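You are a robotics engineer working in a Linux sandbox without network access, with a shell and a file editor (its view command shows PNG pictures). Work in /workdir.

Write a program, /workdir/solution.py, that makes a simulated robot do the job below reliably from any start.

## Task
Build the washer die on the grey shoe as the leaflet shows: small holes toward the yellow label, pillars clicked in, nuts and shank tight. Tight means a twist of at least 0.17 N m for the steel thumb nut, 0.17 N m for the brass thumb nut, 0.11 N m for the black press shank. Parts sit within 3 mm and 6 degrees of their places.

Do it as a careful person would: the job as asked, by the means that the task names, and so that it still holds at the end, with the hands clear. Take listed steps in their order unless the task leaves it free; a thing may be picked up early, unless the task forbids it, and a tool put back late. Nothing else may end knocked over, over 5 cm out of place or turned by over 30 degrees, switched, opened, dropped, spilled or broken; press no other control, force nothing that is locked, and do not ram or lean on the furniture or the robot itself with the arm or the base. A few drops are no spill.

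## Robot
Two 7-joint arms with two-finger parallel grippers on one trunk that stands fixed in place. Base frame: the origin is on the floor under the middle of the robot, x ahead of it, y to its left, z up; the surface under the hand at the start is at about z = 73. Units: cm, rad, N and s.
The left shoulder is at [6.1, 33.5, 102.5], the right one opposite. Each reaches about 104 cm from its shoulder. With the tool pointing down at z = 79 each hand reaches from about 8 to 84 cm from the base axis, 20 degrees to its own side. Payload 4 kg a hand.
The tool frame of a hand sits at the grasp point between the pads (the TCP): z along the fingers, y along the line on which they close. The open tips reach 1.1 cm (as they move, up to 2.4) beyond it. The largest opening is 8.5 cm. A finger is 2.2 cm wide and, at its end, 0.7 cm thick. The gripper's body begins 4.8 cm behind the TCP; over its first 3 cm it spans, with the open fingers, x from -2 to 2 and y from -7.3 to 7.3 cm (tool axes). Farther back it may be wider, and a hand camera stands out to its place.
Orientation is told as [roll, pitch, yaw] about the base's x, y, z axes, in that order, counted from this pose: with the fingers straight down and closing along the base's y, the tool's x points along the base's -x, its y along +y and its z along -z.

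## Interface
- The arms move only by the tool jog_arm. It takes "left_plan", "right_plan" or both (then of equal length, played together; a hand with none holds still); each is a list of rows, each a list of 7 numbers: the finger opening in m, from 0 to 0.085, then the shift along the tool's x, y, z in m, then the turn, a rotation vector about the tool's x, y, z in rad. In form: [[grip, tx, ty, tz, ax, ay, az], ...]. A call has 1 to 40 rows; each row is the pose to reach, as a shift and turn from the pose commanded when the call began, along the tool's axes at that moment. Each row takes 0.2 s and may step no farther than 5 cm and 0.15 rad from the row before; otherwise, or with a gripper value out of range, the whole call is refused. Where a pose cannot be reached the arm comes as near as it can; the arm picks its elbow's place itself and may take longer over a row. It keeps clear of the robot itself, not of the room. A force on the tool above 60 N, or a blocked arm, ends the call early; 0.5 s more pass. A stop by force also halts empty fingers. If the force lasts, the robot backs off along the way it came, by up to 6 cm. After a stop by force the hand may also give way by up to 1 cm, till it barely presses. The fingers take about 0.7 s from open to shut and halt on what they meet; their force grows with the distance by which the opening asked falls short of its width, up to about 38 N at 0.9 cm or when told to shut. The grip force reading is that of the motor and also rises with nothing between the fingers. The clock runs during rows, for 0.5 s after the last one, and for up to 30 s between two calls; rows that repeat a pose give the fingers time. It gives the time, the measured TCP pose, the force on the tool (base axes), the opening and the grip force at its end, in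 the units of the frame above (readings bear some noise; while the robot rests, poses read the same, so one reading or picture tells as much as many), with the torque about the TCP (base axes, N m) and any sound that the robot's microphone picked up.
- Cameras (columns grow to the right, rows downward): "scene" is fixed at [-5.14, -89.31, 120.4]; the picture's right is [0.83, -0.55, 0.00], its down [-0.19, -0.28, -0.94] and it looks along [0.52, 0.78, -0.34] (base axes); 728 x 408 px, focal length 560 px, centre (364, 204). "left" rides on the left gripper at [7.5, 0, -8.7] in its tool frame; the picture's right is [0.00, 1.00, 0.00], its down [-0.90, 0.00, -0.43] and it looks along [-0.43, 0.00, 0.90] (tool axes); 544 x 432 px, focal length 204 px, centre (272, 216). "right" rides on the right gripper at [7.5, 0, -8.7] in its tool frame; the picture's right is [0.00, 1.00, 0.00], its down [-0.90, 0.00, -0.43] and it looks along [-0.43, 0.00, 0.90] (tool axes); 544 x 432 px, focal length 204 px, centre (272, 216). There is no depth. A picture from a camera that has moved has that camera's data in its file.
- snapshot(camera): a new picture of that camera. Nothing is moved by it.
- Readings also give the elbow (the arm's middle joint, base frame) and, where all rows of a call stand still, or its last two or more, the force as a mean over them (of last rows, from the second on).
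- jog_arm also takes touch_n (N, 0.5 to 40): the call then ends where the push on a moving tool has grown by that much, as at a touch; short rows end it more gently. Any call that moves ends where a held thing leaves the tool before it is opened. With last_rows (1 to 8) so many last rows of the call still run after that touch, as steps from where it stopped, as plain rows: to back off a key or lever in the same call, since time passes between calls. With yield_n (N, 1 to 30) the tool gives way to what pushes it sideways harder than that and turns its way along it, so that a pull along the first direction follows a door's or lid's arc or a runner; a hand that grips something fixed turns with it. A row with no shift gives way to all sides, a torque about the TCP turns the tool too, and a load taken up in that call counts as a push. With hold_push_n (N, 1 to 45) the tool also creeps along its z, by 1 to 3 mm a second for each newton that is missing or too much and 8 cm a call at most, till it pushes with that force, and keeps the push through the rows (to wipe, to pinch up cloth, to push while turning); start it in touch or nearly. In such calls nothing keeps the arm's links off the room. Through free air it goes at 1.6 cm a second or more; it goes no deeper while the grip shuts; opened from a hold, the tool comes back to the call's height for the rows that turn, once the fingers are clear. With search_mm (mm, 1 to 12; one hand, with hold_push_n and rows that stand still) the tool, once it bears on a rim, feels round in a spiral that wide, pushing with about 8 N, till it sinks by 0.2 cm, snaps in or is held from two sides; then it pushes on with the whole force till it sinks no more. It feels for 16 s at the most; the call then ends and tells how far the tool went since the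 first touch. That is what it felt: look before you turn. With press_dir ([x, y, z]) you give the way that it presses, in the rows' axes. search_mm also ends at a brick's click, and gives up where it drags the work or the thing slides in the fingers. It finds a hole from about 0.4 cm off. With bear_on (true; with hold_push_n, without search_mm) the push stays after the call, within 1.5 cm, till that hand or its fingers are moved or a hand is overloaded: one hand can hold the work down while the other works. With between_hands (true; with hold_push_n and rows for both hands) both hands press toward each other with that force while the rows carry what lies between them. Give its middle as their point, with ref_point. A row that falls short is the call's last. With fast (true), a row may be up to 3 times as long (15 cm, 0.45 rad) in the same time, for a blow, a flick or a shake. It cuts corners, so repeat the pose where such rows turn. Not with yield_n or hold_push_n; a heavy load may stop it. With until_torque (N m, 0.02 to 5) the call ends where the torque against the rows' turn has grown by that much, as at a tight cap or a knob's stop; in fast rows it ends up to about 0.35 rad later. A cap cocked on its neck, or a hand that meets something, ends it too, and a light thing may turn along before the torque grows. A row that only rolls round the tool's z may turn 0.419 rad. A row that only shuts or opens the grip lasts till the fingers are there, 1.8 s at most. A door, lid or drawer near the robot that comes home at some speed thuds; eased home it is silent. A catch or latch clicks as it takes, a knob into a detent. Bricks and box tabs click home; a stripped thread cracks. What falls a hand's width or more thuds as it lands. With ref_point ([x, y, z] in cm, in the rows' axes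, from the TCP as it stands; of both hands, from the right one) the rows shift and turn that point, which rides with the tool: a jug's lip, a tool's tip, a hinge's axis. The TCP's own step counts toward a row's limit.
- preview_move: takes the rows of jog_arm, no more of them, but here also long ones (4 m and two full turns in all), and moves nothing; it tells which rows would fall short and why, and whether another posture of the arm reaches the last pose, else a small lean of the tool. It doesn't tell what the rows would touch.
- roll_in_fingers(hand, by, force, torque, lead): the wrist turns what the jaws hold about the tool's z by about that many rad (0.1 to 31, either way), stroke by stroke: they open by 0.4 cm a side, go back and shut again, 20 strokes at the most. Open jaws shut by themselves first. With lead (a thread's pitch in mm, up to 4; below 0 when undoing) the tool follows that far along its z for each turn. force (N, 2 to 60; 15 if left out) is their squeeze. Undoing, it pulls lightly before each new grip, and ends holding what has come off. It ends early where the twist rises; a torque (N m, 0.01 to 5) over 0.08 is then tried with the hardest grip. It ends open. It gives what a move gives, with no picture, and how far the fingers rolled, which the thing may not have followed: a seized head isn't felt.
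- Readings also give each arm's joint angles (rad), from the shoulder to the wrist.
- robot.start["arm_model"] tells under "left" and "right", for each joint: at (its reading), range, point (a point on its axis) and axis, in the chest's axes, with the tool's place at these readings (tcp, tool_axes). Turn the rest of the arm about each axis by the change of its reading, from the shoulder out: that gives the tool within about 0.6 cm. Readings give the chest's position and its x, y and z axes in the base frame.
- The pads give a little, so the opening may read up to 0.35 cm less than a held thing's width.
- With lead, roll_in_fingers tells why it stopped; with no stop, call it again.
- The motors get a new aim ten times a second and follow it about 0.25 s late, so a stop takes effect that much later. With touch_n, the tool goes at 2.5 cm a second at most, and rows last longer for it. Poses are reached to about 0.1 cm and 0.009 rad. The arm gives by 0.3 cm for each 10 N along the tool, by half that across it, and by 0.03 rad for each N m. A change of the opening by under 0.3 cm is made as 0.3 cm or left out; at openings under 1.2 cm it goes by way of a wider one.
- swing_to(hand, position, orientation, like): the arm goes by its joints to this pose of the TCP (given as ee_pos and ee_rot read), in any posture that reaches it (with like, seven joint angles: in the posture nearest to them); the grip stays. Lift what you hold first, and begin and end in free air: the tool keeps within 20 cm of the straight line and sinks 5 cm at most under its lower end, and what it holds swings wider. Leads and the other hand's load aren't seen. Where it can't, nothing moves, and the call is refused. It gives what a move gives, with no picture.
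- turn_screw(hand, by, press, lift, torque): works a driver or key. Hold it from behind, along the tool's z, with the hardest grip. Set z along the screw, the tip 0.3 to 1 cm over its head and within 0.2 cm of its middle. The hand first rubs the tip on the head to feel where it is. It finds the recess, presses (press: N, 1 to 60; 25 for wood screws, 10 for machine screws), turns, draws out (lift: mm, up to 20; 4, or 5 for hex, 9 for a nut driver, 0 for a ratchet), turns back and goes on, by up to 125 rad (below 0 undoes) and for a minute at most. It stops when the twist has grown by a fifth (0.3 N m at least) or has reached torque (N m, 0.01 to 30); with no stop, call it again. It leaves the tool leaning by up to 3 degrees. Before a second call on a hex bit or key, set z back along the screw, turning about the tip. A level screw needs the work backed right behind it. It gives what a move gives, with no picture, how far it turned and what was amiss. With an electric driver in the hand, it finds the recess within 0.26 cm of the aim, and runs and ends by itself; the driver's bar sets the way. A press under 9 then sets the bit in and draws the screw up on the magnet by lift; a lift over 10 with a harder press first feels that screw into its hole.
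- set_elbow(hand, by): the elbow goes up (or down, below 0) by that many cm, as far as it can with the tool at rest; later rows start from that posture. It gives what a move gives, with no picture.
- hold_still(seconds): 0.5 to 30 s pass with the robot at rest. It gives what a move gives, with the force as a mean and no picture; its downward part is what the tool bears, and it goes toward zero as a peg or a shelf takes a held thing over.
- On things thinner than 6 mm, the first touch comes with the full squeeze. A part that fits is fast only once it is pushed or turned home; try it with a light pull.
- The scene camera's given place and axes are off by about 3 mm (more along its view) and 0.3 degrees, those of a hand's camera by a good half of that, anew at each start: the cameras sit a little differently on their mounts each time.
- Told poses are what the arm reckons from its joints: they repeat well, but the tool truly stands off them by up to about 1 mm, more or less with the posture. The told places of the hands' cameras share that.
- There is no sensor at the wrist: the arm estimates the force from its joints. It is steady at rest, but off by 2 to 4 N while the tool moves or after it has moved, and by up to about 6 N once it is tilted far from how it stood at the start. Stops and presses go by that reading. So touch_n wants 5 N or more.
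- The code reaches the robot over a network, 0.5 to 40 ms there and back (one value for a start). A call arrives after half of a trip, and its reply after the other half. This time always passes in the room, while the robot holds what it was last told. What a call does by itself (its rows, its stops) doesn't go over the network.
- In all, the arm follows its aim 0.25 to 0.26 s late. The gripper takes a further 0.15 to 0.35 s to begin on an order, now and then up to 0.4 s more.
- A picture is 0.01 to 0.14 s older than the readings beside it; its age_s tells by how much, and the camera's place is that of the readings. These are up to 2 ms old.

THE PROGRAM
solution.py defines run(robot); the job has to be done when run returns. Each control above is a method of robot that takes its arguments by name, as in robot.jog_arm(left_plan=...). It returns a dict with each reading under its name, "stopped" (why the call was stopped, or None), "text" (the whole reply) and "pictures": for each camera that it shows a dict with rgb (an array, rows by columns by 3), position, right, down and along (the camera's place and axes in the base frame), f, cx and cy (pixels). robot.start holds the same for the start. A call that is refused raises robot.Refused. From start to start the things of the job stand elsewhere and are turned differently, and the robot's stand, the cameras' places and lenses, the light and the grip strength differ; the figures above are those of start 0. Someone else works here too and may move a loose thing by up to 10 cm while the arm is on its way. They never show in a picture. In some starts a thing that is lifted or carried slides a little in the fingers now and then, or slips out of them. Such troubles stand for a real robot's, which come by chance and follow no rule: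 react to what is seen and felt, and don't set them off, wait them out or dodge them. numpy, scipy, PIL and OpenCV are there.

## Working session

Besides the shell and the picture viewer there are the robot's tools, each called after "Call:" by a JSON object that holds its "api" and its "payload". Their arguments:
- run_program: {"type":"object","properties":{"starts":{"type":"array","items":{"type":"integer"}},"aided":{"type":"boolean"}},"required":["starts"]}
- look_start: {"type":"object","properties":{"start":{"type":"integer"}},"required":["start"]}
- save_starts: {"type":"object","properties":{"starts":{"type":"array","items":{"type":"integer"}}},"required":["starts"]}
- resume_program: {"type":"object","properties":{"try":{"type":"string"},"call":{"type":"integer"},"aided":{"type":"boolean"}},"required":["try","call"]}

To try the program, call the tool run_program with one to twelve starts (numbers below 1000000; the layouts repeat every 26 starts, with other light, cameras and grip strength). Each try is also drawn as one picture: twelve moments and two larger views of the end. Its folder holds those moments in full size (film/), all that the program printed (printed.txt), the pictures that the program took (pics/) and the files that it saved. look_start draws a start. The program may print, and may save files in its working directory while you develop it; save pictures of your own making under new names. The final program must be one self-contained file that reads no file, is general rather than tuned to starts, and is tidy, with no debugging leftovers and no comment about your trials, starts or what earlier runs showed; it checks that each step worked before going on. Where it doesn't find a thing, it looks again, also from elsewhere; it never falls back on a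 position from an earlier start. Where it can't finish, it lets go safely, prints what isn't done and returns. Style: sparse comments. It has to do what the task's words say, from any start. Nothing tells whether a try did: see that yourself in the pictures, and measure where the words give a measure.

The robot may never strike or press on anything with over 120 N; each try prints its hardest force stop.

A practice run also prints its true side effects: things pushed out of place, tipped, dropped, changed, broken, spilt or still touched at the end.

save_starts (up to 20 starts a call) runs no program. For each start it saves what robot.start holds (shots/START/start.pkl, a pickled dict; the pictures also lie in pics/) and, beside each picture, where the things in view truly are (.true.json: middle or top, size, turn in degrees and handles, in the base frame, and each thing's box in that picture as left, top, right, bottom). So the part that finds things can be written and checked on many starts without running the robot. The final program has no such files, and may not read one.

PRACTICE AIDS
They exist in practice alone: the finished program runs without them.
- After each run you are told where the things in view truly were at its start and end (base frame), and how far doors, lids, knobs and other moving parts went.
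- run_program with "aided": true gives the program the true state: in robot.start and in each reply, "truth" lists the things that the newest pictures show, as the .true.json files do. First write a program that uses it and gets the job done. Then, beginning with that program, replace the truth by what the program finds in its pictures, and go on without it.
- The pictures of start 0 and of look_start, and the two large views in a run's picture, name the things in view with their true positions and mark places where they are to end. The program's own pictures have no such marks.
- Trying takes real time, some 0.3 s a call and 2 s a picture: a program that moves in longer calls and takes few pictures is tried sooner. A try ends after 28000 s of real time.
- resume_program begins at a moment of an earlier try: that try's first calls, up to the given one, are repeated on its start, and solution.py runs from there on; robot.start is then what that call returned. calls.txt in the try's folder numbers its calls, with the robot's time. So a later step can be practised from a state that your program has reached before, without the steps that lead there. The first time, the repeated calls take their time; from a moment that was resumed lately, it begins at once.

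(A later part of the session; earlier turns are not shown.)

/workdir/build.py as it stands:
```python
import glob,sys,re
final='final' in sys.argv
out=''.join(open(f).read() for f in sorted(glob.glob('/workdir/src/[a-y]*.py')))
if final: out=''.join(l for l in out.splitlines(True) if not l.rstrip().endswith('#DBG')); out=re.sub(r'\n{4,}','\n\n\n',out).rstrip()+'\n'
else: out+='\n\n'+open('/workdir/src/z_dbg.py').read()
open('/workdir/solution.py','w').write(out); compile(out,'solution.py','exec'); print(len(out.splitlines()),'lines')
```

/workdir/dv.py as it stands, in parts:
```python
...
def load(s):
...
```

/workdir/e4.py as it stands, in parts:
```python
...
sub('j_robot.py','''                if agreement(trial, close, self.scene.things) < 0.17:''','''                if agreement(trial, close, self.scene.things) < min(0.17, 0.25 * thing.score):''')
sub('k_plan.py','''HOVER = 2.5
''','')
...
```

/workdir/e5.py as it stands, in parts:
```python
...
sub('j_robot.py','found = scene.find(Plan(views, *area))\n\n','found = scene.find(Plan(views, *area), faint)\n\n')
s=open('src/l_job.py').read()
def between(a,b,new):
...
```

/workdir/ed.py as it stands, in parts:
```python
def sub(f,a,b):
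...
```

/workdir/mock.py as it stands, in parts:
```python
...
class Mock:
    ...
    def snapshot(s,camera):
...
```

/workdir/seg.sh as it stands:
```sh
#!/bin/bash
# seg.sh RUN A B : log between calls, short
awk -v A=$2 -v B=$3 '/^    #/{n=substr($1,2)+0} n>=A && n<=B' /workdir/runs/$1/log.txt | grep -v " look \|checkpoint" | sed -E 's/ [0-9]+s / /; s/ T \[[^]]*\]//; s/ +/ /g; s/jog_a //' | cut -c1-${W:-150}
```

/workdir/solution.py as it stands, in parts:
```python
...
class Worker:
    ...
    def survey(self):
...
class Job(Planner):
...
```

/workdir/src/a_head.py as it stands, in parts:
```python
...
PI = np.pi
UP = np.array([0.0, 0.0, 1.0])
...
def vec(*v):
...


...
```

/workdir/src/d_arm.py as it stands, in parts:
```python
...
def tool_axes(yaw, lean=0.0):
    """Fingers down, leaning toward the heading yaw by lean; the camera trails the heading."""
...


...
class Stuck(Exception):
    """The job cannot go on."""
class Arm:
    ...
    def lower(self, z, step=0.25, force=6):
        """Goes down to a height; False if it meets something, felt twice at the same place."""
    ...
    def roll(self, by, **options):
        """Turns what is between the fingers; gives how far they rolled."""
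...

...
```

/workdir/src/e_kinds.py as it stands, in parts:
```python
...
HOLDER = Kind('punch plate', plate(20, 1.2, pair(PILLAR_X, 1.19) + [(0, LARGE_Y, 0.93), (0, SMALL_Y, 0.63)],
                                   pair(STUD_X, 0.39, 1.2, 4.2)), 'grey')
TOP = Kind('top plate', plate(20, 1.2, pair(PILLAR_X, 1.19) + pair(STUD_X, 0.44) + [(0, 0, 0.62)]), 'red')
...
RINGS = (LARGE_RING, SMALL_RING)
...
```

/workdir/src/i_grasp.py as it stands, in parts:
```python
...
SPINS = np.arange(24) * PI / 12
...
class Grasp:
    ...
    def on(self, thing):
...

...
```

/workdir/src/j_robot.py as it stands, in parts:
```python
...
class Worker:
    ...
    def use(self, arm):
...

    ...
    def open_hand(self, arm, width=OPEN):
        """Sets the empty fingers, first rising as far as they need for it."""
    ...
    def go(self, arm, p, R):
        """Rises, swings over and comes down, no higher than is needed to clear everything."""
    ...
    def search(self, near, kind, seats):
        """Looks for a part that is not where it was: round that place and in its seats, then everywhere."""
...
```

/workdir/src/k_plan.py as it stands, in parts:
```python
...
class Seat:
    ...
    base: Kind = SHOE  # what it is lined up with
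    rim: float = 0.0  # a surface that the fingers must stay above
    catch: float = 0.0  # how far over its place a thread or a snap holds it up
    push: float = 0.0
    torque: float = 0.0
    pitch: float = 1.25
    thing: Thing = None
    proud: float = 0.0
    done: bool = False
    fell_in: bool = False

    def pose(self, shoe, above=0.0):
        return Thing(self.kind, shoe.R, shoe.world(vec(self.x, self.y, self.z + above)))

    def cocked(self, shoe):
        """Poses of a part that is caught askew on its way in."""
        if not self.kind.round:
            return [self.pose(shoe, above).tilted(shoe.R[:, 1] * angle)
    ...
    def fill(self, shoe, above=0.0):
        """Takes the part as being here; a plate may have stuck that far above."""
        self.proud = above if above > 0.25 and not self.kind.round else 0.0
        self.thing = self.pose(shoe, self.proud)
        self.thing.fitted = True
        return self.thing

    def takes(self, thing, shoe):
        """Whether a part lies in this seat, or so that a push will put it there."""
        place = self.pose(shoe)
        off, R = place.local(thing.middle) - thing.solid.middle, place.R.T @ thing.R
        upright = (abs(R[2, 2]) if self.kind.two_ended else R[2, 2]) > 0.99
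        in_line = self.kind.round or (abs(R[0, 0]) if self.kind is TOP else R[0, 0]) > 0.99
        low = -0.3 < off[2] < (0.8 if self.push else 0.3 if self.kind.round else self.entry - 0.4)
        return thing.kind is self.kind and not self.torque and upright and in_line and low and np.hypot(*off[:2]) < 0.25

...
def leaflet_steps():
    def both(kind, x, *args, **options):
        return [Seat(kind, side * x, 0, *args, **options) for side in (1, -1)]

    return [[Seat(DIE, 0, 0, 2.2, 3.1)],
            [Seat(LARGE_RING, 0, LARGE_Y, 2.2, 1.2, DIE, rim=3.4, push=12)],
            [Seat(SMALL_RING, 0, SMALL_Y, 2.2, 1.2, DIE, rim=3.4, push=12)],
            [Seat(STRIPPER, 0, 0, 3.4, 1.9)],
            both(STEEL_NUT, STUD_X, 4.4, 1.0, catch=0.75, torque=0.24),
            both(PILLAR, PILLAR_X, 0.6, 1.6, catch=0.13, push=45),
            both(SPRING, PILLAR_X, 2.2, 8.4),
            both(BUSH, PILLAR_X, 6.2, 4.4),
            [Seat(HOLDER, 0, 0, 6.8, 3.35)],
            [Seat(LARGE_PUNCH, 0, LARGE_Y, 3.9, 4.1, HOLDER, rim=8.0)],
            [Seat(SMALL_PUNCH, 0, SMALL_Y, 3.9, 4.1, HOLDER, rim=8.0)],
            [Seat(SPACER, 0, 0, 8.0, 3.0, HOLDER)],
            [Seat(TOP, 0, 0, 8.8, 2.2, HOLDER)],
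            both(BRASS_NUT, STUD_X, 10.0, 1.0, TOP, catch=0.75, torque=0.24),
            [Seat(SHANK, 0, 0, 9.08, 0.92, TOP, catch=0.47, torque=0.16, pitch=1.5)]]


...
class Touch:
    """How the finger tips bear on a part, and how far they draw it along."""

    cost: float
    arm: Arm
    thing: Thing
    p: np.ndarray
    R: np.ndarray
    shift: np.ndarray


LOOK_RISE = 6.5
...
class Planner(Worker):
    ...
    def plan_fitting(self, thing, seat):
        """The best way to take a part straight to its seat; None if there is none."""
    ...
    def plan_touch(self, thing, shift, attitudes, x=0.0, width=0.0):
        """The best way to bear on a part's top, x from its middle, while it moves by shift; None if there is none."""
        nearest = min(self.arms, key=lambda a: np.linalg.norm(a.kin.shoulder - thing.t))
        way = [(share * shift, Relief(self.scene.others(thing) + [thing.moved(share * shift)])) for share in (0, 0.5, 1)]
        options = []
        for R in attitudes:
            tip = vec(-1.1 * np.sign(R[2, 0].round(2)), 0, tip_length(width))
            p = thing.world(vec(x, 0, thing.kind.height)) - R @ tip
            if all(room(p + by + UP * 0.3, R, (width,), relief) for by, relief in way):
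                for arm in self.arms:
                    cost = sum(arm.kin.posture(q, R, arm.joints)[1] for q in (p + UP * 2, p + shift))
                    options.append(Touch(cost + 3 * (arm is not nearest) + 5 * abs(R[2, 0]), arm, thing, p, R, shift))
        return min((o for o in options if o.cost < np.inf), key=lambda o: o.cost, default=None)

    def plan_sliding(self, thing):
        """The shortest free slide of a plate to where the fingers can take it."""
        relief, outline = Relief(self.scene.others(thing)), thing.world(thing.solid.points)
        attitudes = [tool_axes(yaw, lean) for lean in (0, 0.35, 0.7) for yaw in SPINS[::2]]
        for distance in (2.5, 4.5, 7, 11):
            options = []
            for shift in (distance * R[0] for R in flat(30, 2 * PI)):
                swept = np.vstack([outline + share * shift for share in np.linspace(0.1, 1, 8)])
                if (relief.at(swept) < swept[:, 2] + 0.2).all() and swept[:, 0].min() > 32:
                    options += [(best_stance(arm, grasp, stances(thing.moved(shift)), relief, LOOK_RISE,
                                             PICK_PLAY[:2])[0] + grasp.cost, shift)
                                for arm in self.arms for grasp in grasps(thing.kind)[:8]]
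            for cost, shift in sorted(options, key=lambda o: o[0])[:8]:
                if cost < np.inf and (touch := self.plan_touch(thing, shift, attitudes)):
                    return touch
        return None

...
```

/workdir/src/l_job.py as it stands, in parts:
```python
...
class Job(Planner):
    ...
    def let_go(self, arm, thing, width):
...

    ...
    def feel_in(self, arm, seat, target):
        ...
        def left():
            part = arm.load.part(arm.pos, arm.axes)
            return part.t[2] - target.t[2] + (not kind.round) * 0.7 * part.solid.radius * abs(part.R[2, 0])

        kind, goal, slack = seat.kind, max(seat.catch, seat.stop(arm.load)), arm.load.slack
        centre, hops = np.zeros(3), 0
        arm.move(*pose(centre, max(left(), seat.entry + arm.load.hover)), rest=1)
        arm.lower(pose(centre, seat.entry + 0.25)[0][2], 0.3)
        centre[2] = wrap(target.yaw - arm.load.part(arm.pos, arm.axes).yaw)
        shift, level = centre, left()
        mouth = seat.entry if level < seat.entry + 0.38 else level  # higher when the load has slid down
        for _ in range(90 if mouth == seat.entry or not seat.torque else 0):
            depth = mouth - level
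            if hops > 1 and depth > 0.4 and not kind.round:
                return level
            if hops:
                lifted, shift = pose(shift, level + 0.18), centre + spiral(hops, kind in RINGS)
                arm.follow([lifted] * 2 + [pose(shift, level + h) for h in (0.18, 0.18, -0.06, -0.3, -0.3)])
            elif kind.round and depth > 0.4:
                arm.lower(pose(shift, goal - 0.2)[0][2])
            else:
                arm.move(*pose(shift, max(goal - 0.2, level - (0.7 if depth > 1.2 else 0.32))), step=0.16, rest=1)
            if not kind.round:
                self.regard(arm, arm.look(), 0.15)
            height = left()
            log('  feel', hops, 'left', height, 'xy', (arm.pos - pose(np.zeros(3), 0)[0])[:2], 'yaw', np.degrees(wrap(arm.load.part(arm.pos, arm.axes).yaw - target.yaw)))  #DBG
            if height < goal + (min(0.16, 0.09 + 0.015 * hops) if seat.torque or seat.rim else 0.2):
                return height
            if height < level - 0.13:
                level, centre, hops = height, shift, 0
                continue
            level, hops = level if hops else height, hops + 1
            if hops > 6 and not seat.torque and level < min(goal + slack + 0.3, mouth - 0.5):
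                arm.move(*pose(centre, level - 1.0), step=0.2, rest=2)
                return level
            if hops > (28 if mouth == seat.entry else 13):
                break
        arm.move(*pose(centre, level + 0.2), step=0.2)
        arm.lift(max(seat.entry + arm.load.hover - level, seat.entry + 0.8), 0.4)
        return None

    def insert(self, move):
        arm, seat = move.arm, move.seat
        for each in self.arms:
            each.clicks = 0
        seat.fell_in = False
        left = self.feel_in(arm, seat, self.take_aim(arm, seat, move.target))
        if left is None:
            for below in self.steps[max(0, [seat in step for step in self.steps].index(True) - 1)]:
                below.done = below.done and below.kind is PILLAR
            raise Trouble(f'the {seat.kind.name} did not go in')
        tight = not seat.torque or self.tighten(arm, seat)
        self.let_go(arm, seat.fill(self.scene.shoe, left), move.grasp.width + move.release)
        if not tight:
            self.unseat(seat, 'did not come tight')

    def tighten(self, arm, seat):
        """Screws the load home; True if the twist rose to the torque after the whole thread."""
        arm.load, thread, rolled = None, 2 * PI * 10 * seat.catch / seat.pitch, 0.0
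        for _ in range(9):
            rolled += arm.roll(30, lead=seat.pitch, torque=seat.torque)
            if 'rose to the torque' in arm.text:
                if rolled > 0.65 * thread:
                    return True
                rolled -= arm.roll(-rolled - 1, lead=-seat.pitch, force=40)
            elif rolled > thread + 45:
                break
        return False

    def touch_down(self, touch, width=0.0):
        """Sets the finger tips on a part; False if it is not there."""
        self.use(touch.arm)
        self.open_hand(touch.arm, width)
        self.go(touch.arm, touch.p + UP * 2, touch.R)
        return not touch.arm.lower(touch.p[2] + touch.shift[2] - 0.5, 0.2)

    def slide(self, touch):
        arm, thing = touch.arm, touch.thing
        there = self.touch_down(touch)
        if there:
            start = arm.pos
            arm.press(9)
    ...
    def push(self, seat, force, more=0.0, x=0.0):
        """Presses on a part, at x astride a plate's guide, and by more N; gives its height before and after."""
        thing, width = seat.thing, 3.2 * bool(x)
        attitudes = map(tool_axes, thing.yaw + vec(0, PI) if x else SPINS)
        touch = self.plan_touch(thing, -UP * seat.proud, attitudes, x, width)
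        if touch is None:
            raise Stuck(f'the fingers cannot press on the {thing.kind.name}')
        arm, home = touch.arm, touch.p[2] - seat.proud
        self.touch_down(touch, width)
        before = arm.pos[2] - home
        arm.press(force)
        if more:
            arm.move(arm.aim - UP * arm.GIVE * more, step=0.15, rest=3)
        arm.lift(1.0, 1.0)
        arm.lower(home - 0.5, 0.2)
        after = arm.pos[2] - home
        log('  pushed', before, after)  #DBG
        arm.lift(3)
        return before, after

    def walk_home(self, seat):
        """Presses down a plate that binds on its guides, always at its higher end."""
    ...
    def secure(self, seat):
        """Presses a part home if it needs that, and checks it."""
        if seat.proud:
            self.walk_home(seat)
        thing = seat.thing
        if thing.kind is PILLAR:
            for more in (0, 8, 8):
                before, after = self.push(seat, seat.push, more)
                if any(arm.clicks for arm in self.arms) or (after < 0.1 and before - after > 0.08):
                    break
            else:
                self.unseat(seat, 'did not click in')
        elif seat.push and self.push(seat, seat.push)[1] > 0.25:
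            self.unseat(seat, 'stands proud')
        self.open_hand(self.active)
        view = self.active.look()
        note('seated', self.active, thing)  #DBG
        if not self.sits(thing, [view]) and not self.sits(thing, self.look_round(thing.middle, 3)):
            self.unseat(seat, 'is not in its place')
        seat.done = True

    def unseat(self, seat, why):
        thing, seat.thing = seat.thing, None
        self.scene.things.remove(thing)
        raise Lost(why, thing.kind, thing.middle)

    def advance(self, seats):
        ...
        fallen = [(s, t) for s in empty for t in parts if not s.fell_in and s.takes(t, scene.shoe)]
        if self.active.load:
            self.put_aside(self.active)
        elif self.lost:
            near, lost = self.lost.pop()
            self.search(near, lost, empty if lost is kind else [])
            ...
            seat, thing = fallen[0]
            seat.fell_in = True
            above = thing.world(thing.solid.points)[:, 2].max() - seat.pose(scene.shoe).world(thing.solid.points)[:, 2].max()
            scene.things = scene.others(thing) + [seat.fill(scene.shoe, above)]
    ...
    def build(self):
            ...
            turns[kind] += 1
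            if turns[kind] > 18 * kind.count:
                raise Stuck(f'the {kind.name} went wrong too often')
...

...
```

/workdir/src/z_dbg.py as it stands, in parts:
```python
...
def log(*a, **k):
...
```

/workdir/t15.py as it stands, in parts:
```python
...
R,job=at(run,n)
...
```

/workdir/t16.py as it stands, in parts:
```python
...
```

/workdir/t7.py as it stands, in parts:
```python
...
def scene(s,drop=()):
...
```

```bash
cd /workdir && cat > r3.py <<'E'
import re,glob,sys,pickle,numpy as np
np.set_printoptions(precision=2,suppress=True)
def notes(d):
    out=[]
    with open(d+'/notes.pkl','rb') as f:
        while True:
            try: out.append(pickle.load(f))
            except EOFError: return out
def v(s): return np.array(s.split(),float)
for d in sorted(sum([glob.glob(f'runs/{p}*') for p in sys.argv[1:]],[])):
    N=[x for x in notes(d) if x[0]=='hold']; cur=None; rows=[]
    for l in open(d+'/log.txt'):
        if l.startswith('    #'): n=int(l.split()[0][1:])
        if l.startswith('MOVE'):
            cur=None
            if 'ring [' in l[:26] and ' seat ' in l: cur=dict(k=l[6],f=[],across=l.split('across')[1].split()[0]); rows.append(cur)
        if cur is None: continue
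        if l.startswith('  gripped'): cur['w']=l.split()[1]
        if l.startswith('  held'): cur['held']=v(re.search(r'\[(.*?)\]',l)[1])[:2]; cur['n']=n; cur['hs']=l.split()[-1]
        if l.startswith('  base'): cur['base']=v(re.search(r'\[(.*?)\]',l)[1])
        if l.startswith('  feel'): cur['f'].append((int(l.split()[1]),float(l.split()[3]),v(re.search(r'\[(.*?)\]',l)[1])))
    for c in rows:
        if not c['f']: continue
        h=[x for x in N if x[1]==c['n']][0]; A=h[4]
        last=c['f'][-1]; ok=last[1]<0.93 and (len(c['f'])<3 or c['f'][-2][1]-last[1]>0.2)
        if not ok: last=min(c['f'][:30],key=lambda f:f[1])
        print(d[5:8],d[-2:],c['k'],h[2][0],'ok ' if ok else 'BAD',f"{len(c['f']):2d}",'in@tool',(np.r_[last[2],0]@A)[:2],'held',c['held'],c['hs'],'base',(c['base']@A)[:2],'yaw',round(np.degrees(np.arctan2(A[1,0],A[0,0]))))
E
python3 r3.py 015 020
```

```text
015 13 l l ok  27 in@tool [0.08 0.04] held [-0.04 -0.03] 0.43 base [-0.06 -0.06] yaw -135
015 13 s l BAD 30 in@tool [-0.11  0.04] held [-0.   -0.03] 0.24 base [-0.03 -0.06] yaw -165
015 13 s l BAD  3 in@tool [-0.06 -0.06] held [-0.03 -0.04] 0.3 base [-0.02 -0.01] yaw -165
015 13 d l ok   3 in@tool [-0.07  0.03] held [-0.12 -0.03] 0.4 base [-0.02 -0.02] yaw -120
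015 13 d l ok   4 in@tool [-0.06 -0.01] held [ 0.1  -0.04] 0.45 base [0.03 0.03] yaw -135
015 14 l r ok   2 in@tool [-0.   -0.04] held [-0.03 -0.03] 0.46 base [-0.02 -0.05] yaw 90
015 14 s r ok   2 in@tool [-0.02 -0.03] held [-0.08 -0.03] 0.61 base [-0.05  0.03] yaw -90
015 14 d r ok   3 in@tool [-0.03 -0.03] held [ 0.   -0.02] 0.45 base [-0.01  0.05] yaw -90
015 14 d r ok   4 in@tool [0.04 0.04] held [-0.04 -0.01] 0.46 base [-0.04 -0.04] yaw 45
015 15 l r ok   2 in@tool [-0.02 -0.  ] held [-0.01 -0.02] 0.5 base [-0.   -0.01] yaw 75
015 15 s l ok   2 in@tool [0.07 0.03] held [-0.08  0.01] 0.5 base [-0.02 -0.05] yaw -105
015 15 d l ok   3 in@tool [ 0.02 -0.05] held [-0.12  0.01] 0.47 base [ 0.04 -0.01] yaw -135
015 15 d r ok   4 in@tool [ 0.07 -0.03] held [0.12 0.03] 0.48 base [-0.07 -0.  ] yaw 45
015 16 l r BAD 30 in@tool [-0.01  0.04] held [ 0.08 -0.05] 0.46 base [ 0.01 -0.11] yaw -45
015 16 l r ok  22 in@tool [0.03 0.03] held [ 0.   -0.07] 0.46 base [ 0.01 -0.07] yaw -45
015 16 s r ok  27 in@tool [-0.04  0.06] held [ 0.1  -0.05] 0.27 base [ 0.03 -0.07] yaw -45
015 16 d l ok   4 in@tool [0.09 0.05] held [ 0.1  -0.02] 0.38 base [ 0.01 -0.04] yaw -45
015 16 d l ok   4 in@tool [ 0.01 -0.05] held [-0.09 -0.02] 0.48 base [-0.09  0.06] yaw -45
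015 17 l r ok   4 in@tool [ 0.01 -0.06] held [-0.01  0.04] 0.57 base [-0.06  0.01] yaw 45
015 17 s r ok   6 in@tool [-0.07 -0.03] held [-0.05  0.06] 0.4 base [-0.12 -0.01] yaw 45
015 17 d l ok   3 in@tool [-0.   -0.01] held [-0.1   0.01] 0.5 base [0.01 0.01] yaw -45
015 17 d r ok   3 in@tool [-0.01 -0.03] held [0.04 0.06] 0.45 base [-0.02  0.05] yaw -45
015 18 l l ok   2 in@tool [0.01 0.03] held [-0.   -0.06] 0.54 base [-0.07 -0.01] yaw -75
015 18 s r ok   5 in@tool [-0.03 -0.03] held [-0.06 -0.01] 0.34 base [0.02 0.09] yaw -75
015 19 l l ok   2 in@tool [ 0.01 -0.06] held [-0.07  0.01] 0.64 base [-0.05 -0.04] yaw -135
015 19 s l ok  11 in@tool [-0.01  0.01] held [-0.03  0.01] 0.38 base [-0.04 -0.02] yaw -165
015 20 l r ok   2 in@tool [-0.01 -0.03] held [-0.01 -0.02] 0.46 base [0.14 0.06] yaw -45
015 21 l l ok   7 in@tool [ 0.07 -0.03] held [-0.12  0.02] 0.49 base [-0.07  0.05] yaw -60
015 21 s r BAD 30 in@tool [-0.06  0.01] held [ 0.02 -0.05] 0.31 base [ 0.07 -0.1 ] yaw 120
015 21 s l ok   6 in@tool [0.01 0.05] held [-0.07  0.02] 0.26 base [-0.08 -0.02] yaw -60
015 21 d l ok   4 in@tool [ 0.02 -0.04] held [0.03 0.01] 0.36 base [-0.04  0.01] yaw -135
015 21 d l ok   4 in@tool [-0.1  -0.06] held [-0.12  0.01] 0.45 base [-0.01  0.06] yaw -60
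015 22 l r ok   2 in@tool [-0.01  0.01] held [ 0.06 -0.01] 0.56 base [ 0.03 -0.04] yaw 120
015 22 s r ok   2 in@tool [-0.01  0.03] held [0.08 0.  ] 0.49 base [-0.06  0.03] yaw -15
015 22 d r ok   4 in@tool [-0.05 -0.02] held [-0.07 -0.  ] 0.35 base [-0.06  0.01] yaw -45
015 22 d r ok   3 in@tool [ 0.04 -0.04] held [0.04 0.04] 0.46 base [-0.04 -0.07] yaw 75
015 23 l l ok   2 in@tool [ 0.06 -0.02] held [ 0.   -0.05] 0.47 base [0.03 0.01] yaw -60
015 23 s l ok  24 in@tool [-0.08  0.04] held [ 0.   -0.01] 0.36 base [0.06 0.03] yaw -60
015 23 d r ok   5 in@tool [0.14 0.1 ] held [ 0.04 -0.02] 0.53 base [-0.06  0.04] yaw -45
015 23 d l ok   3 in@tool [0.01 0.02] held [-0.18  0.01] 0.46 base [0.05 0.06] yaw -45
015 24 l l ok  23 in@tool [ 0.06 -0.04] held [0.01 0.02] 0.5 base [-0.07  0.05] yaw -60
015 24 s l ok   5 in@tool [ 0.04 -0.01] held [-0.06  0.02] 0.28 base [-0.09  0.01] yaw -45
015 24 d l ok   3 in@tool [ 0.03 -0.03] held [-0.01  0.05] 0.54 base [-0.05  0.02] yaw -135
015 24 d r ok   4 in@tool [0.01 0.04] held [-0.04 -0.07] 0.62 base [-0.05 -0.04] yaw 75
020 25 l r ok   2 in@tool [0.05 0.01] held [-0.01  0.02] 0.49 base [-0.03 -0.02] yaw 60
020 25 s r ok   5 in@tool [0.05 0.01] held [-0.09 -0.  ] 0.36 base [0.04 0.02] yaw 60
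020 25 d r ok   5 in@tool [0.13 0.04] held [0.08 0.04] 0.5 base [ 0.01 -0.02] yaw -45
020 25 d l ok   4 in@tool [0.05 0.06] held [0.12 0.04] 0.45 base [ 0.05 -0.01] yaw -45
020 26 l r ok   3 in@tool [ 0.08 -0.04] held [0.01 0.02] 0.42 base [-0.07  0.06] yaw 75
020 26 s r BAD 30 in@tool [-0.05 -0.08] held [-0.12 -0.01] 0.45 base [-0.04  0.07] yaw 75
020 26 s r ok   2 in@tool [-0.01 -0.02] held [-0.06  0.03] 0.36 base [-0.05  0.07] yaw 75
020 26 d r ok   4 in@tool [ 0.13 -0.01] held [0.14 0.01] 0.55 base [-0.02  0.05] yaw -45
020 26 d r ok   3 in@tool [0.04 0.03] held [0.02 0.04] 0.5 base [-0.02 -0.  ] yaw 75
020 28 l l ok  11 in@tool [-0.08  0.03] held [ 0.04 -0.01] 0.48 base [ 0.01 -0.05] yaw -75
020 28 s r ok   2 in@tool [-0.04  0.03] held [-0.06 -0.  ] 0.36 base [0.01 0.01] yaw -75
020 28 d l ok   3 in@tool [ 0.07 -0.04] held [0.06 0.  ] 0.41 base [-0.07  0.08] yaw -45
020 28 d l ok   3 in@tool [ 0.11 -0.06] held [ 0.02 -0.01] 0.52 base [-0.08  0.09] yaw -45
020 33 l l ok   6 in@tool [0.02 0.01] held [-0.03  0.03] 0.51 base [ 0.03 -0.1 ] yaw -75
020 33 s l ok  24 in@tool [-0.03  0.02] held [-0.02 -0.  ] 0.44 base [ 0.04 -0.05] yaw -75
020 33 d l ok   4 in@tool [ 0.02 -0.  ] held [-0.1  -0.01] 0.45 base [ 0.03 -0.  ] yaw -90
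020 33 d r ok   3 in@tool [0.04 0.03] held [-0.02 -0.04] 0.61 base [-0.04 -0.03] yaw -45
020 34 l r ok   3 in@tool [-0.07 -0.03] held [ 0.07 -0.02] 0.5 base [-0.02  0.09] yaw -45
020 34 s r ok   2 in@tool [-0.05 -0.02] held [-0.01  0.01] 0.59 base [0.04 0.01] yaw 165
020 34 d r ok   3 in@tool [0.07 0.01] held [0.   0.06] 0.48 base [-0.19 -0.06] yaw 45
020 34 d r ok   3 in@tool [-0.    0.04] held [0.05 0.07] 0.5 base [-0.06 -0.11] yaw 45
020 39 l l BAD 50 in@tool [0.01 0.04] held [ 0.01 -0.01] 0.53 base [-0.01  0.06] yaw -135
020 39 l r BAD 55 in@tool [ 0.13 -0.05] held [ 0.03 -0.03] 0.49 base [-0.02 -0.12] yaw 45
020 39 l r BAD 35 in@tool [-0.02  0.04] held [ 0.07 -0.01] 0.49 base [ 0.  -0.1] yaw 45
020 39 l l ok   2 in@tool [-0.04  0.01] held [-0.17 -0.03] 0.54 base [0.04 0.05] yaw -135
020 39 s l ok  27 in@tool [-0.18 -0.03] held [0.05 0.03] 0.37 base [-0.09 -0.03] yaw 30
020 39 d l ok   4 in@tool [0.14 0.05] held [ 0.13 -0.01] 0.61 base [0.02 0.03] yaw -90
020 39 d l ok   4 in@tool [0.06 0.06] held [ 0.01 -0.03] 0.42 base [0.   0.01] yaw -135
020 41 l r ok   2 in@tool [0.02 0.05] held [-0.02  0.03] 0.5 base [ 0.08 -0.03] yaw 105
020 41 s l ok   2 in@tool [-0.01  0.01] held [-0.05  0.03] 0.3 base [-0.04 -0.  ] yaw -75
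020 41 d l BAD 11 in@tool [-0.07 -0.06] held [-0.07  0.01] 0.43 base [-0.01  0.07] yaw -45
020 41 d l ok   4 in@tool [0.01 0.01] held [0.03 0.05] 0.31 base [0.07 0.04] yaw -45
020 44 l l ok   2 in@tool [ 0.02 -0.03] held [-0.01 -0.  ] 0.6 base [-0.03 -0.07] yaw 105
020 44 s r ok   6 in@tool [0.01 0.07] held [-0.01 -0.03] 0.35 base [-0.03 -0.1 ] yaw -75
020 45 l l BAD 39 in@tool [-0.    0.05] held [0.03 0.03] 0.49 base [ 0.02 -0.03] yaw -75
020 45 l l ok   2 in@tool [ 0.05 -0.04] held [-0.03  0.02] 0.49 base [-0.01 -0.  ] yaw -75
020 45 s l BAD 30 in@tool [-0.08 -0.07] held [-0.12 -0.01] 0.37 base [-0.03  0.08] yaw 105
020 45 s l ok   7 in@tool [ 0.03 -0.  ] held [-0.04  0.04] 0.37 base [-0.02  0.13] yaw 105
020 45 d r ok   3 in@tool [-0.04 -0.06] held [-0.01 -0.01] 0.6 base [-0.06 -0.03] yaw 45
020 45 d l ok   4 in@tool [0.07 0.04] held [0.1  0.07] 0.47 base [-0.04  0.04] yaw -45
020 46 l l ok   2 in@tool [ 0.05 -0.04] held [-0.04  0.  ] 0.52 base [0.02 0.06] yaw -60
020 46 s l ok   2 in@tool [0.02 0.04] held [-0.07  0.01] 0.45 base [0.07 0.03] yaw -60
020 46 d l ok   4 in@tool [ 0.08 -0.02] held [0.04 0.01] 0.48 base [-0.05  0.03] yaw -105
020 46 d l ok   4 in@tool [ 0.03 -0.01] held [ 0.07 -0.  ] 0.49 base [-0.01  0.04] yaw -90
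020 48 l r ok   2 in@tool [0.01 0.01] held [ 0.02 -0.  ] 0.43 base [ 0.02 -0.08] yaw -45
020 48 s r ok  19 in@tool [ 0.1  -0.02] held [-0.09 -0.  ] 0.65 base [-0.1   0.12] yaw 150
020 48 d r ok   4 in@tool [ 0.04 -0.04] held [-0.17 -0.05] 0.42 base [-0.1   0.04] yaw -45
020 48 d r ok   3 in@tool [0.01 0.05] held [-0.04  0.01] 0.41 base [-0.01 -0.04] yaw 75
020 50 l l BAD 30 in@tool [-0.14  0.01] held [-0.02  0.01] 0.54 base [-0.02  0.01] yaw -90
020 50 l l ok   8 in@tool [-0.07  0.06] held [ 0.06 -0.04] 0.54 base [0.03 0.02] yaw -90
020 50 s l ok   8 in@tool [-0.1   0.02] held [0.01 0.02] 0.44 base [0.03 0.05] yaw -90
020 50 d l ok   3 in@tool [ 0.01 -0.04] held [-0.04  0.03] 0.43 base [-0.09  0.08] yaw -135
020 50 d r ok   3 in@tool [0.02 0.06] held [0.   0.01] 0.56 base [-0.04 -0.05] yaw 75
```

```bash
cd /workdir && for a in "39 150 215" "39 262 335" "45 170 228" "26 180 224" "45 315 356" "50 165 212" "33 222 256" "39 505 548"; do set -- $a; ./seg.sh 020_start$1 $2 $3 | grep feel | awk '{printf "%s ", $4}' | cut -c1-170; echo; done; ./seg.sh 020_start33 828 837; ./seg.sh 020_start48 395 428 | grep -v swing | cut -c1-110 | head -24
```

```text
1.21 1.21 1.21 1.19 1.17 1.16 1.16 1.14 1.14 1.14 1.14 1.15 1.14 1.2 1.11 1.1 1.18 1.12 1.11 1.12 1.12 1.2 1.11 1.05 1.05 1.04 1.04 1.06 1.05 1.04 1.04 1.03 1.07 1.04 1.0

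1.21 1.21 1.19 1.18 1.17 1.18 1.17 1.16 1.15 1.16 1.13 1.14 1.15 1.1 1.12 1.13 1.12 1.13 1.09 1.11 1.08 1.08 1.07 1.05 1.05 1.04 1.08 1.08 1.06 1.1 1.05 1.03 1.07 1.02 1.

1.2 1.18 1.17 1.17 1.16 1.15 1.18 1.17 1.16 1.15 1.14 1.14 1.12 1.12 1.14 1.12 1.13 1.12 1.08 1.13 1.1 1.09 1.14 1.05 1.05 1.03 1.03 1.07 1.03 1.08 1.06 1.0 1.02 0.97 1.0

1.18 1.18 1.18 1.17 1.17 1.16 1.18 1.17 1.15 1.17 1.14 1.17 1.15 1.12 1.14 1.12 1.12 1.12 1.1 1.13 1.12 1.1 1.1 1.07 1.08 1.1 1.06 1.1 1.08 1.07 

1.18 1.17 1.17 1.17 1.17 1.16 1.16 1.17 1.16 1.16 1.14 1.16 1.14 1.12 1.15 1.16 1.14 1.13 1.12 1.13 1.11 1.1 1.1 1.09 1.08 1.08 1.06 1.07 1.1 1.07 

1.2 1.2 1.17 1.14 1.18 1.15 1.17 1.12 1.21 1.19 1.16 1.18 1.18 1.15 1.15 1.16 1.16 1.15 1.15 1.16 1.14 1.16 1.14 1.14 1.13 1.14 1.11 1.12 1.1 1.12 

1.18 1.18 1.17 1.17 1.18 1.18 1.18 1.18 1.17 1.18 1.16 1.16 1.17 1.14 1.15 1.14 1.13 1.13 1.13 1.16 1.14 1.13 1.15 0.9 

1.19 1.19 1.17 1.17 1.16 1.16 1.15 1.15 1.19 1.13 1.12 1.17 1.11 1.1 1.1 1.15 1.09 1.14 1.08 1.15 1.11 1.13 1.08 1.09 1.14 1.11 0.83 

 #828 l [52.6 -6.85 75.9 ] F [ 1.8 -0.6 4.3] w 2.37 t 1975 
 gripped 2.37 off [-0.03 0.02 -0.02]
 #830 l [52.59 -6.84 78.49] F [ 1.3 -0.8 -0.1] w 2.37 t 1976 
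 #831 l [52.57 -6.86 89.38] F [ 0.6 -0.8 -0.2] w 2.37 t 1978 
 #832 l swing [62.2 5.02 89.31] F [ 1.2 -1.6 2. ] w 2.37 t 1983 
 held: moved 0.04 [0.04 0.01 0. ] spin [0. 0. 0.] score 0.41
 base: moved [ 0.03 -0.09 -0. ] yaw -0.0 agr 0.87
 #834 l [62.28 4.95 89.36] F [ 0.6 -0.8 0.2] w 2.37 t 1984 
 #835 l {'touch_n': 6} [62.24 4.96 87.15] F [ 1.8 -1. 3.5] w 2.37 t 1986 
 #836 l [62.23 5. 86.66] F [ 0.3 -1.2 -2.1] w 2.32 t 1988 
 feel 0 left 0.76 xy [-0.01 0.06] yaw -0.02
 #837 l roll_ {'by': 30, 'lead': 1.25, 'torque': 0.24} [62.27 5.08 86.71] F [ 1.1 -0.9 1.4] w 0.0 t 2009 fingers rolled: 2.618 | strokes: 2 | stopped:
 held: moved 0.05 [-0.04 -0.01 0. ] spin [ 0. -0. -0.] score 0.36
 base: moved [ 0.1 -0.06 0. ] yaw -0.03 agr 0.58
 #396 r [57.27 16.87 87.88] F [ 0.3 1.3 -1.1] w 1.56 t 1144 
 #397 r {'touch_n': 6} [57.22 16.9 84.48] F [-1. 1.5 0.9] w 1.56 t 1147 
 #398 r [57.25 16.93 84.43] F [-1.9 0.6 5.1] w 1.56 t 1148 
 feel 0 left 1.77 xy [-0. -0.02] yaw 0.07
 #399 r [57.26 16.96 84.43] F [-1.8 0.6 4.7] w 1.56 t 1150 
 feel 1 left 1.77 xy [0.01 0.01] yaw 0.07
 #400 r [57.26 16.92 84.43] F [-2.1 1.3 4.1] w 1.56 t 1152 
 feel 2 left 1.77 xy [ 0.01 -0.03] yaw 0.08
 #401 r [57.27 16.95 84.43] F [-1.6 0.9 4. ] w 1.56 t 1154 
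 feel 3 left 1.77 xy [0.02 0. ] yaw 0.07
 #402 r [57.23 16.95 84.43] F [-0.6 0.3 4.3] w 1.56 t 1156 
 feel 4 left 1.77 xy [-0.02 0. ] yaw 0.08
 #403 r [57.3 16.93 84.43] F [-1. 0.4 4.3] w 1.56 t 1158 
 feel 5 left 1.77 xy [ 0.05 -0.02] yaw 0.08
 #404 r [57.24 17.04 84.42] F [0.1 1.3 4.2] w 1.56 t 1160 
 feel 6 left 1.76 xy [-0.01 0.09] yaw 0.04
 #405 r [57.2 16.92 84.4 ] F [0.2 1.1 4.2] w 1.56 t 1162 
 feel 7 left 1.74 xy [-0.05 -0.03] yaw 0.07
 #406 r [57.32 17. 84.43] F [-0.7 0.3 3.9] w 1.56 t 1163 
 feel 8 left 1.77 xy [0.07 0.05] yaw 0.04
 #407 r [57.16 16.99 84.43] F [1.4 0.7 4.2] w 1.56 t 1165 
 feel 9 left 1.77 xy [-0.09 0.04] yaw 0.07
```

```bash
cd /workdir && cat ed.py && cat > p1.py <<'E'
from ed import sub
# --- threads
sub('l_job.py', """        tight = not seat.torque or self.tighten(arm, seat)
        self.let_go(arm, seat.fill(self.scene.shoe, left), move.grasp.width + move.release)
        if not tight:
            self.unseat(seat, 'did not come tight')

    def tighten(self, arm, seat):
        \"\"\"Screws the load home; True if the twist rose to the torque after the whole thread.\"\"\"
        arm.load, thread, rolled = None, 2 * PI * 10 * seat.catch / seat.pitch, 0.0
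        for _ in range(9):
            rolled += arm.roll(30, lead=seat.pitch, torque=seat.torque)
            if 'rose to the torque' in arm.text:
                if rolled > 0.65 * thread:
                    return True
                rolled -= arm.roll(-rolled - 1, lead=-seat.pitch, force=40)
            elif rolled > thread + 45:
                break
        return False

    def touch_down(self, touch, width=0.0):
        \"\"\"Sets the finger tips on a part; False if it is not there.\"\"\"
        self.use(touch.arm)
        self.open_hand(touch.arm, width)
        self.go(touch.arm, touch.p + UP * 2, touch.R)
        return not touch.arm.lower(touch.p[2] + touch.shift[2] - 0.5, 0.2)

    def slide(self, touch):
        arm, thing = touch.arm, touch.thing
        there = self.touch_down(touch)
        if there:
""", """        seat.tight = bool(seat.torque) and self.tighten(arm, seat, arm.pos - UP * left, seat.catch)
        self.let_go(arm, seat.fill(self.scene.shoe, left), move.grasp.width + move.release)
        if seat.torque and not seat.tight:
            self.unseat(seat, 'did not come tight')

    def tighten(self, arm, seat, home, left):
        \"\"\"Screws a part down, the hand following it to home; True if the twist rose when little was left.\"\"\"
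        arm.load, per_rad, sunk = None, seat.pitch / (20 * PI), 0.0
        for _ in range(9):
            sunk += per_rad * arm.roll(30, lead=seat.pitch, torque=seat.torque)
            if 'rose to the torque' in arm.text:
                if sunk > left - 0.35 * seat.catch:
                    return True
                sunk -= per_rad * arm.roll(-sunk / per_rad - 1, lead=-seat.pitch, force=40)
            elif arm.width < 1 or sunk > left + 0.9:
                break
            else:
                arm.move(home + UP * max(left - sunk, 0), step=0.2, rest=1)
        return False

    def tighten_again(self, seat):
        \"\"\"Takes a new grip on a part that is on its thread already.\"\"\"
        move = self.plan_fitting(seat.thing, seat)
        if move is None:
            raise Stuck(f'the fingers cannot turn the {seat.kind.name}')
        arm, (home, R) = move.arm, move.grasp.on(move.target)
        self.use(arm)
        self.open_hand(arm, move.grasp.width + move.release)
        self.go(arm, home + UP * (seat.catch + move.grasp.hover + 1), R)
        if arm.lower(home[2] + seat.proud):
            seat.tight = self.tighten(arm, seat, home, seat.proud)
        self.scene.things.remove(seat.thing)
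        self.let_go(arm, seat.fill(self.scene.shoe), move.grasp.width + move.release)
        if not seat.tight:
            self.unseat(seat, 'did not come tight')

    def touch_down(self, touch, deeper):
        \"\"\"Sets the finger tips on a part, feeling for it so much deeper than it should be.\"\"\"
        self.use(touch.arm)
        self.open_hand(touch.arm, touch.width)
        self.go(touch.arm, touch.p + UP * 2, touch.R)
        touch.arm.lower(touch.p[2] - deeper, 0.2)

    def slide(self, touch):
        arm, thing = touch.arm, touch.thing
        self.touch_down(touch, 1.0)
        there = abs(arm.pos[2] - touch.p[2]) < 0.5
        if there:
""")
sub('l_job.py', "        self.touch_down(touch, width)\n", "        self.touch_down(touch, seat.proud + 0.5)\n")
sub('l_job.py', "        self.let_go(arm, seat.fill(self.scene.shoe, left), move", "        self.let_go(arm, seat.fill(self.scene.shoe, left * (not seat.torque)), move")
sub('l_job.py', """        if seat.proud:
            self.walk_home(seat)
""", """        if seat.torque and not seat.tight:
            self.tighten_again(seat)
        elif seat.proud:
            self.walk_home(seat)
""")
sub('l_job.py', "self.push(seat, seat.push)[1] > 0.25", "self.push(seat, seat.push)[1] > 0.22")
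sub('l_job.py', "        thing, seat.thing = seat.thing, None\n", "        thing, seat.thing, seat.tight = seat.thing, None, False\n")
sub('l_job.py', "            seat.fell_in = True\n", "            seat.fell_in = not seat.torque\n")
sub('l_job.py', "turns[kind] > 18 * kind.count", "turns[kind] > 10 + 18 * kind.count")
sub('k_plan.py', "    done: bool = False\n", "    tight: bool = False\n    done: bool = False\n")
sub('k_plan.py', """a plate may have stuck that far above.\"\"\"
        self.proud = above if above > 0.25 and not self.kind.round else 0.0""", """a plate or a threaded part may stand that far above.\"\"\"
        self.proud = above if above > 0.25 and (self.torque or not self.kind.round) else 0.0""")
sub('k_plan.py', """(0.8 if self.push else 0.3 if self.kind.round else self.entry - 0.4)
        return thing.kind is self.kind and not self.torque and upright""", """(0.8 if self.push else self.catch + 0.3 if self.kind.round else self.entry - 0.4)
        return thing.kind is self.kind and upright""")
# --- punches and rings
sub('k_plan.py', "LARGE_Y, 3.9, 4.1, HOLDER, rim=8.0)", "LARGE_Y, 3.9, 4.1, HOLDER, rim=8.0, push=8)")
sub('k_plan.py', "SMALL_Y, 3.9, 4.1, HOLDER, rim=8.0)", "SMALL_Y, 3.9, 4.1, HOLDER, rim=8.0, push=8)")
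sub('l_job.py', """        shift, level = centre, left()
""", """        shift, level, height = centre, left(), left()
""")
sub('l_job.py', "            height = left()\n", "            last, height = height, left()\n")
sub('l_job.py', """            if height < goal + (min""", """            if kind in RINGS and hops > 1 and last - 0.14 < height < level - 0.13:  # it only tips in the fingers
                break
            if height < goal + (min""")
sub('l_job.py', "            if hops > 6 and not seat.torque and level", "            if hops > (20 if seat.rim else 6) and not seat.torque and level")
# --- sliding
sub('k_plan.py', "    shift: np.ndarray\n", "    shift: np.ndarray\n    width: float\n")
sub('k_plan.py', """                    options.append(Touch(cost + 3 * (arm is not nearest) + 5 * abs(R[2, 0]), arm, thing, p, R, shift))""",
"""                    cost += 3 * (arm is not nearest) + 5 * abs(R[2, 0])
                    options.append(Touch(cost, arm, thing, p, R, shift, width))""")
sub('k_plan.py', """        attitudes = [tool_axes(yaw, lean) for lean in (0, 0.35, 0.7) for yaw in SPINS[::2]]
""", """        lengthwise, anyhow = ([tool_axes(yaw, lean) for lean in (0, 0.35, 0.7) for yaw in yaws]
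                              for yaws in (thing.yaw + vec(PI / 2, -PI / 2), SPINS[::2]))
        ways = (lengthwise, 0, 3.4), (anyhow, 0 if thing.kind in (HOLDER, TOP) else 2.3, 0)  # clear of the holes
""")
sub('k_plan.py', """            for cost, shift in sorted(options, key=lambda o: o[0])[:8]:
                if cost < np.inf and (touch := self.plan_touch(thing, shift, attitudes)):""",
"""            for way, (cost, shift) in itertools.product(ways, sorted(options, key=lambda o: o[0])[:8]):
                if cost < np.inf and (touch := self.plan_touch(thing, shift, *way)):""")
E
python3 p1.py && python3 build.py && cat st.py t15.py | head -70; grep -n "def tool_axes" -A6 src/*.py; grep -n "class Grasp" -A45 src/i_grasp.py
```

```text
def sub(f,a,b):
    f='/workdir/src/'+f; s=open(f).read(); assert s.count(a)==1,(f,a,s.count(a)); open(f,'w').write(s.replace(a,b))
2319 lines
# at(run, n): mock job in the state of the last checkpoint at or before call n
exec(open('/workdir/mock.py').read().split("if __name__")[0])
def at(run,n):
    s=int(run.split('start')[1]); R=Mock(pickle.load(open(f'/workdir/shots/{s}/start.pkl','rb'))); job=Job(R)
    x=max((x for x in read_notes(f'/workdir/runs/{run}') if x[0]=='state' and x[1]<=n),key=lambda x:x[1])
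    _,_,things,mounts,done,side,arms,lost=x[:8]
    S=job.scene; S.things=[unpack(t) for t in things]; S.shoe,S.board=S.things[:2]
    for a,st in zip(job.arms,arms):
        q=a.kin.posture(st[0],st[1])[0]
        a.read(R.put(a.side,st[0],st[1],q)); a.aim,a.aim_axes,a.grip=st[:3]; a.width=R.st[a.side+'_width']=a.grip
        if st[4]:
            a.load=Grasp.__new__(Grasp); vars(a.load).update(st[4],kind=_K[st[4]['kind']]); R.hold=a.width=R.st[a.side+'_width']=a.load.width
        if a.side==side: job.active=a
    fitted=[t for t in S.things if t.fitted]
    for step,d in zip(job.steps,done):
        for s,(x,s.done) in zip(step,d):
            if x: s.thing=min((t for t in fitted if t.kind is s.kind),key=lambda t:np.linalg.norm(t.t-s.pose(S.shoe).t))
    def loc(m): R.hold=m.grasp.width; return True
    job.locate=loc; job.search=lambda *a: None; job.survey=lambda: None; job.sits=lambda *a: True; job.regard=lambda *a: 0
    return R,job
exec(open('/workdir/st.py').read())
run,n=sys.argv[1],int(sys.argv[2])
R,job=at(run,n)
if job.active.load:
    a=job.active; job.put_aside(a); print('put aside ok',R.n)
job.slide=lambda t:(job.touch_down(t),setattr(t.thing,'t',t.thing.t+t.shift),t.arm.lift(4))
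_l=log
def log(*a,**k):
    if a[0].startswith('MOVE'): _log(f'{time.time()-_T0:.0f}s',*a)
    elif a[0] in('TROUBLE','LOST'): _log(*a)
want=sys.argv[3]
for st in job.steps:
    for s in st:
        if s.kind.name!=want: s.done=True
try: job.build()
except Stuck as e: print('STUCK',e)
src/d_arm.py:8:def tool_axes(yaw, lean=0.0):
src/d_arm.py-9-    """Fingers down, leaning toward the heading yaw by lean; the camera trails the heading."""
src/d_arm.py-10-    return rot_z(yaw) @ rot_y(-lean) @ DOWN
src/d_arm.py-11-
src/d_arm.py-12-
src/d_arm.py-13-def tip_length(width):
src/d_arm.py-14-    return float(np.interp(width, [0, 1.2, 2.4, 4, 5.4, 7, 8.5], [2.4, 2.43, 2.38, 2.25, 2.01, 1.62, 1.08]))
40:class Grasp:
41-    """The tool's pose in a part's frame, set by a point of the pads that lies on the part's axis."""
42-
43-    def __init__(self, kind, slant, across, depth, height, cost, yaw=0.0):
44-        self.kind, self.slant, self.across, self.cost = kind, slant, across, cost
45-        self.R = tool_axes(yaw, slant)
46-        self.width, self.contact = 5.4, 1.0
47-        if kind.round:
48-            z = np.arange(0.025, kind.height, 0.05)
49-            x, _, down = (np.outer(z - height, UP) @ self.R + (across, 0, -depth)).T
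50-            radii = sum(r * ((z >= z0) & (z < z1)) for _, _, r, z0, z1 in kind.solid.rods)
51-            on_pads = (np.abs(x) < 1.1) & (down < 0) & (down > -3.7)
52-            self.width = 2 * radii[(np.abs(x) < 1.2) & (down < 0.1)].max(initial=0.4)
53-            self.contact = 0.05 * (on_pads & (2 * radii > self.width - 0.01)).sum()
54-        self.t = UP * height - self.R @ vec(across, 0, tip_length(self.width) - depth)
55-        self.low = height - depth * np.cos(slant) - 1.1 * np.sin(abs(slant)) + across * np.sin(slant)
56-        self.slack = 0.8 * min(3.5, kind.height - self.low)  # how far the part can slide down and stay held
57-        self.hover = max(2.5, self.slack + 0.8)
58-
59-    def on(self, thing):
60-        return thing.world(self.t), thing.R @ self.R
61-
62-    def part(self, p, R):
63-        """The part as it sits in a tool at this pose."""
64-        axes = R @ self.R.T
65-        return Thing(self.kind, axes, p - axes @ self.t)
66-
67-
68-class EndGrasp(Grasp):
69-    """A turned part on its side, held by its ends with the tips that deep past its axis."""
70-
71-    def __init__(self, kind, sense, depth, cost):
72-        super().__init__(kind, PI / 2, 0, depth, kind.height / 2, cost)
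73-        self.width, self.contact = kind.height, 1.0
74-        self.R = np.array([[0, 0, 1], [sense, 0, 0], [0, sense, 0]], float)
75-        self.t = UP * kind.height / 2 - self.R[:, 2] * (tip_length(self.width) - depth)
76-
77-
78-@functools.lru_cache(None)
79-def grasps(kind):
80-    """All ways to hold a kind, the best first."""
81-    found = []
82-    if not kind.round:
83-        for yaw, slant, across in itertools.product((0, PI), (0, 0.2, -0.2, 0.35, -0.35), (0, 1, -1, 2, -2)):
84-            height = kind.hold + (1.1 - across * np.sign(slant)) * np.sin(abs(slant))
85-            found.append(Grasp(kind, slant, across, 0, height, 5 * abs(slant) + abs(across), yaw))
```

```bash
cd /workdir && sed -i 's/job.touch_down(t)/job.touch_down(t,1.0)/' t15.py t16.py mock*.py; grep -n "touch_down" *.py | grep -v solution | cut -c1-150; cat > hook2.py <<'E'

def run(robot):
    job = Job(robot); job.survey()
    seat = next(s for s in job.steps[4] if s.thing)
    def probe(arm, seat_, home, left):
        def yaw():
            r = robot.snapshot(camera=arm.side)
            return [(t) for t in (r['truth'] if isinstance(r['truth'], list) else sum(r['truth'].values(), [])) if 'steel thumb' in str(t)]
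        print('start', yaw())
        for by, tq in [(-1.0, 0.1), (-1.0, 0.14), (-1.0, 0.17), (-1.0, 0.2), (-1.0, 0.24), (-1.0, 0.4), (3, 0.09), (3, 0.13), (3, 0.17), (3, 0.2), (3, 0.24), (3, 0.24), (3, 0.3), (3, 0.4), (3, 0.5), (3, 0.7), (3, 1.0)]:
            arm.roll(by, lead=1.25 * np.sign(by), torque=tq)
            text = ' | '.join(l for l in arm.text.split('\n') if not l.startswith(('left', 'right', 'chest', 'time')))
            arm.move(home, grip=3.5, step=0.2, rest=1)
            print(by, tq, text, [{k: v for k, v in t.items() if k in ('middle', 'turn', 'turned', 'turn_deg', 'yaw')} for t in yaw()])
        return True
    job.tighten = probe
    job.tighten_again(seat)
E
python3 - <<'E'
import json,glob
print(str(json.load(open(glob.glob('/workdir/shots/0/**/*.true.json',recursive=True)[0])))[:400])
E
python3 build.py && cat hook2.py >> solution.py; echo "020_start44 334" > resume.txt; sed -n 333,335p runs/020_start44/calls.txt
```

```text
p1.py:21:    def touch_down(self, touch, width=0.0):
p1.py:30:        there = self.touch_down(touch)
p1.py:68:    def touch_down(self, touch, deeper):
p1.py:77:        self.touch_down(touch, 1.0)
p1.py:81:sub('l_job.py', "        self.touch_down(touch, width)\n", "        self.touch_down(touch, seat.proud + 0.5)\n")
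t15.py:6:job.slide=lambda t:(job.touch_down(t,1.0),setattr(t.thing,'t',t.thing.t+t.shift),t.arm.lift(4))
t16.py:4:    job.slide=lambda t:(job.touch_down(t,1.0),setattr(t.thing,'t',t.thing.t+t.shift),t.arm.lift(4))
{'time_s': 0.0, 'things': [{'name': 'steel die plate', 'centre': [31.6, 13.8, 73.6], 'size': [10.4, 5.4, 1.2], 'yaw': 159.0, 'tilt': 0, 'foot_top_z': [73.0, 74.2], 'box': [210, 236, 263, 256]}, {'name': 'small die ring', 'centre': [70.1, -50.4, 73.6], 'size': [1.6, 1.6, 1.2], 'yaw': 115.0, 'tilt': 0, 'foot_top_z': [73.0, 74.2], 'box': [630, 324, 642, 336]}, {'name': 'large die ring', 'centre': [65
2319 lines
333 1060.8 s jog_arm
334 1060.8 s snapshot
335 1062.7 s jog_arm
```

```bash
cd /workdir && python3 - <<'E'
import pickle
with open('runs/014_start1/notes.pkl','rb') as f:
    k=0
    while True:
        try: x=pickle.load(f)
        except EOFError: break
        if x[0]=='view' and x[5] and x[1]>380:
            print(x[1],type(x[5]), str(x[5])[:200]); print([t['name'] for t in (x[5] if isinstance(x[5],list) else x[5]['things'])]); break
E
```

```text
397 <class 'list'> [{'name': 'steel die plate', 'centre': [57.2, 9.0, 75.8], 'size': [10.4, 5.4, 1.2], 'yaw': -90.0, 'tilt': 0, 'foot_top_z': [75.2, 76.4]}, {'name': 'small die ring', 'centre': [55.9, 9.0, 75.8], 'size'
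['steel die plate', 'small die ring', 'large die ring', 'blue stripper plate', 'long punch plate', 'green spacer plate', 'red top plate', 'small round punch', 'large round punch', 'yellow die spring', 'brass guide bush', 'yellow die spring', 'brass guide bush', 'steel thumb nut', 'brass thumb nut', 'guide pillar']
```

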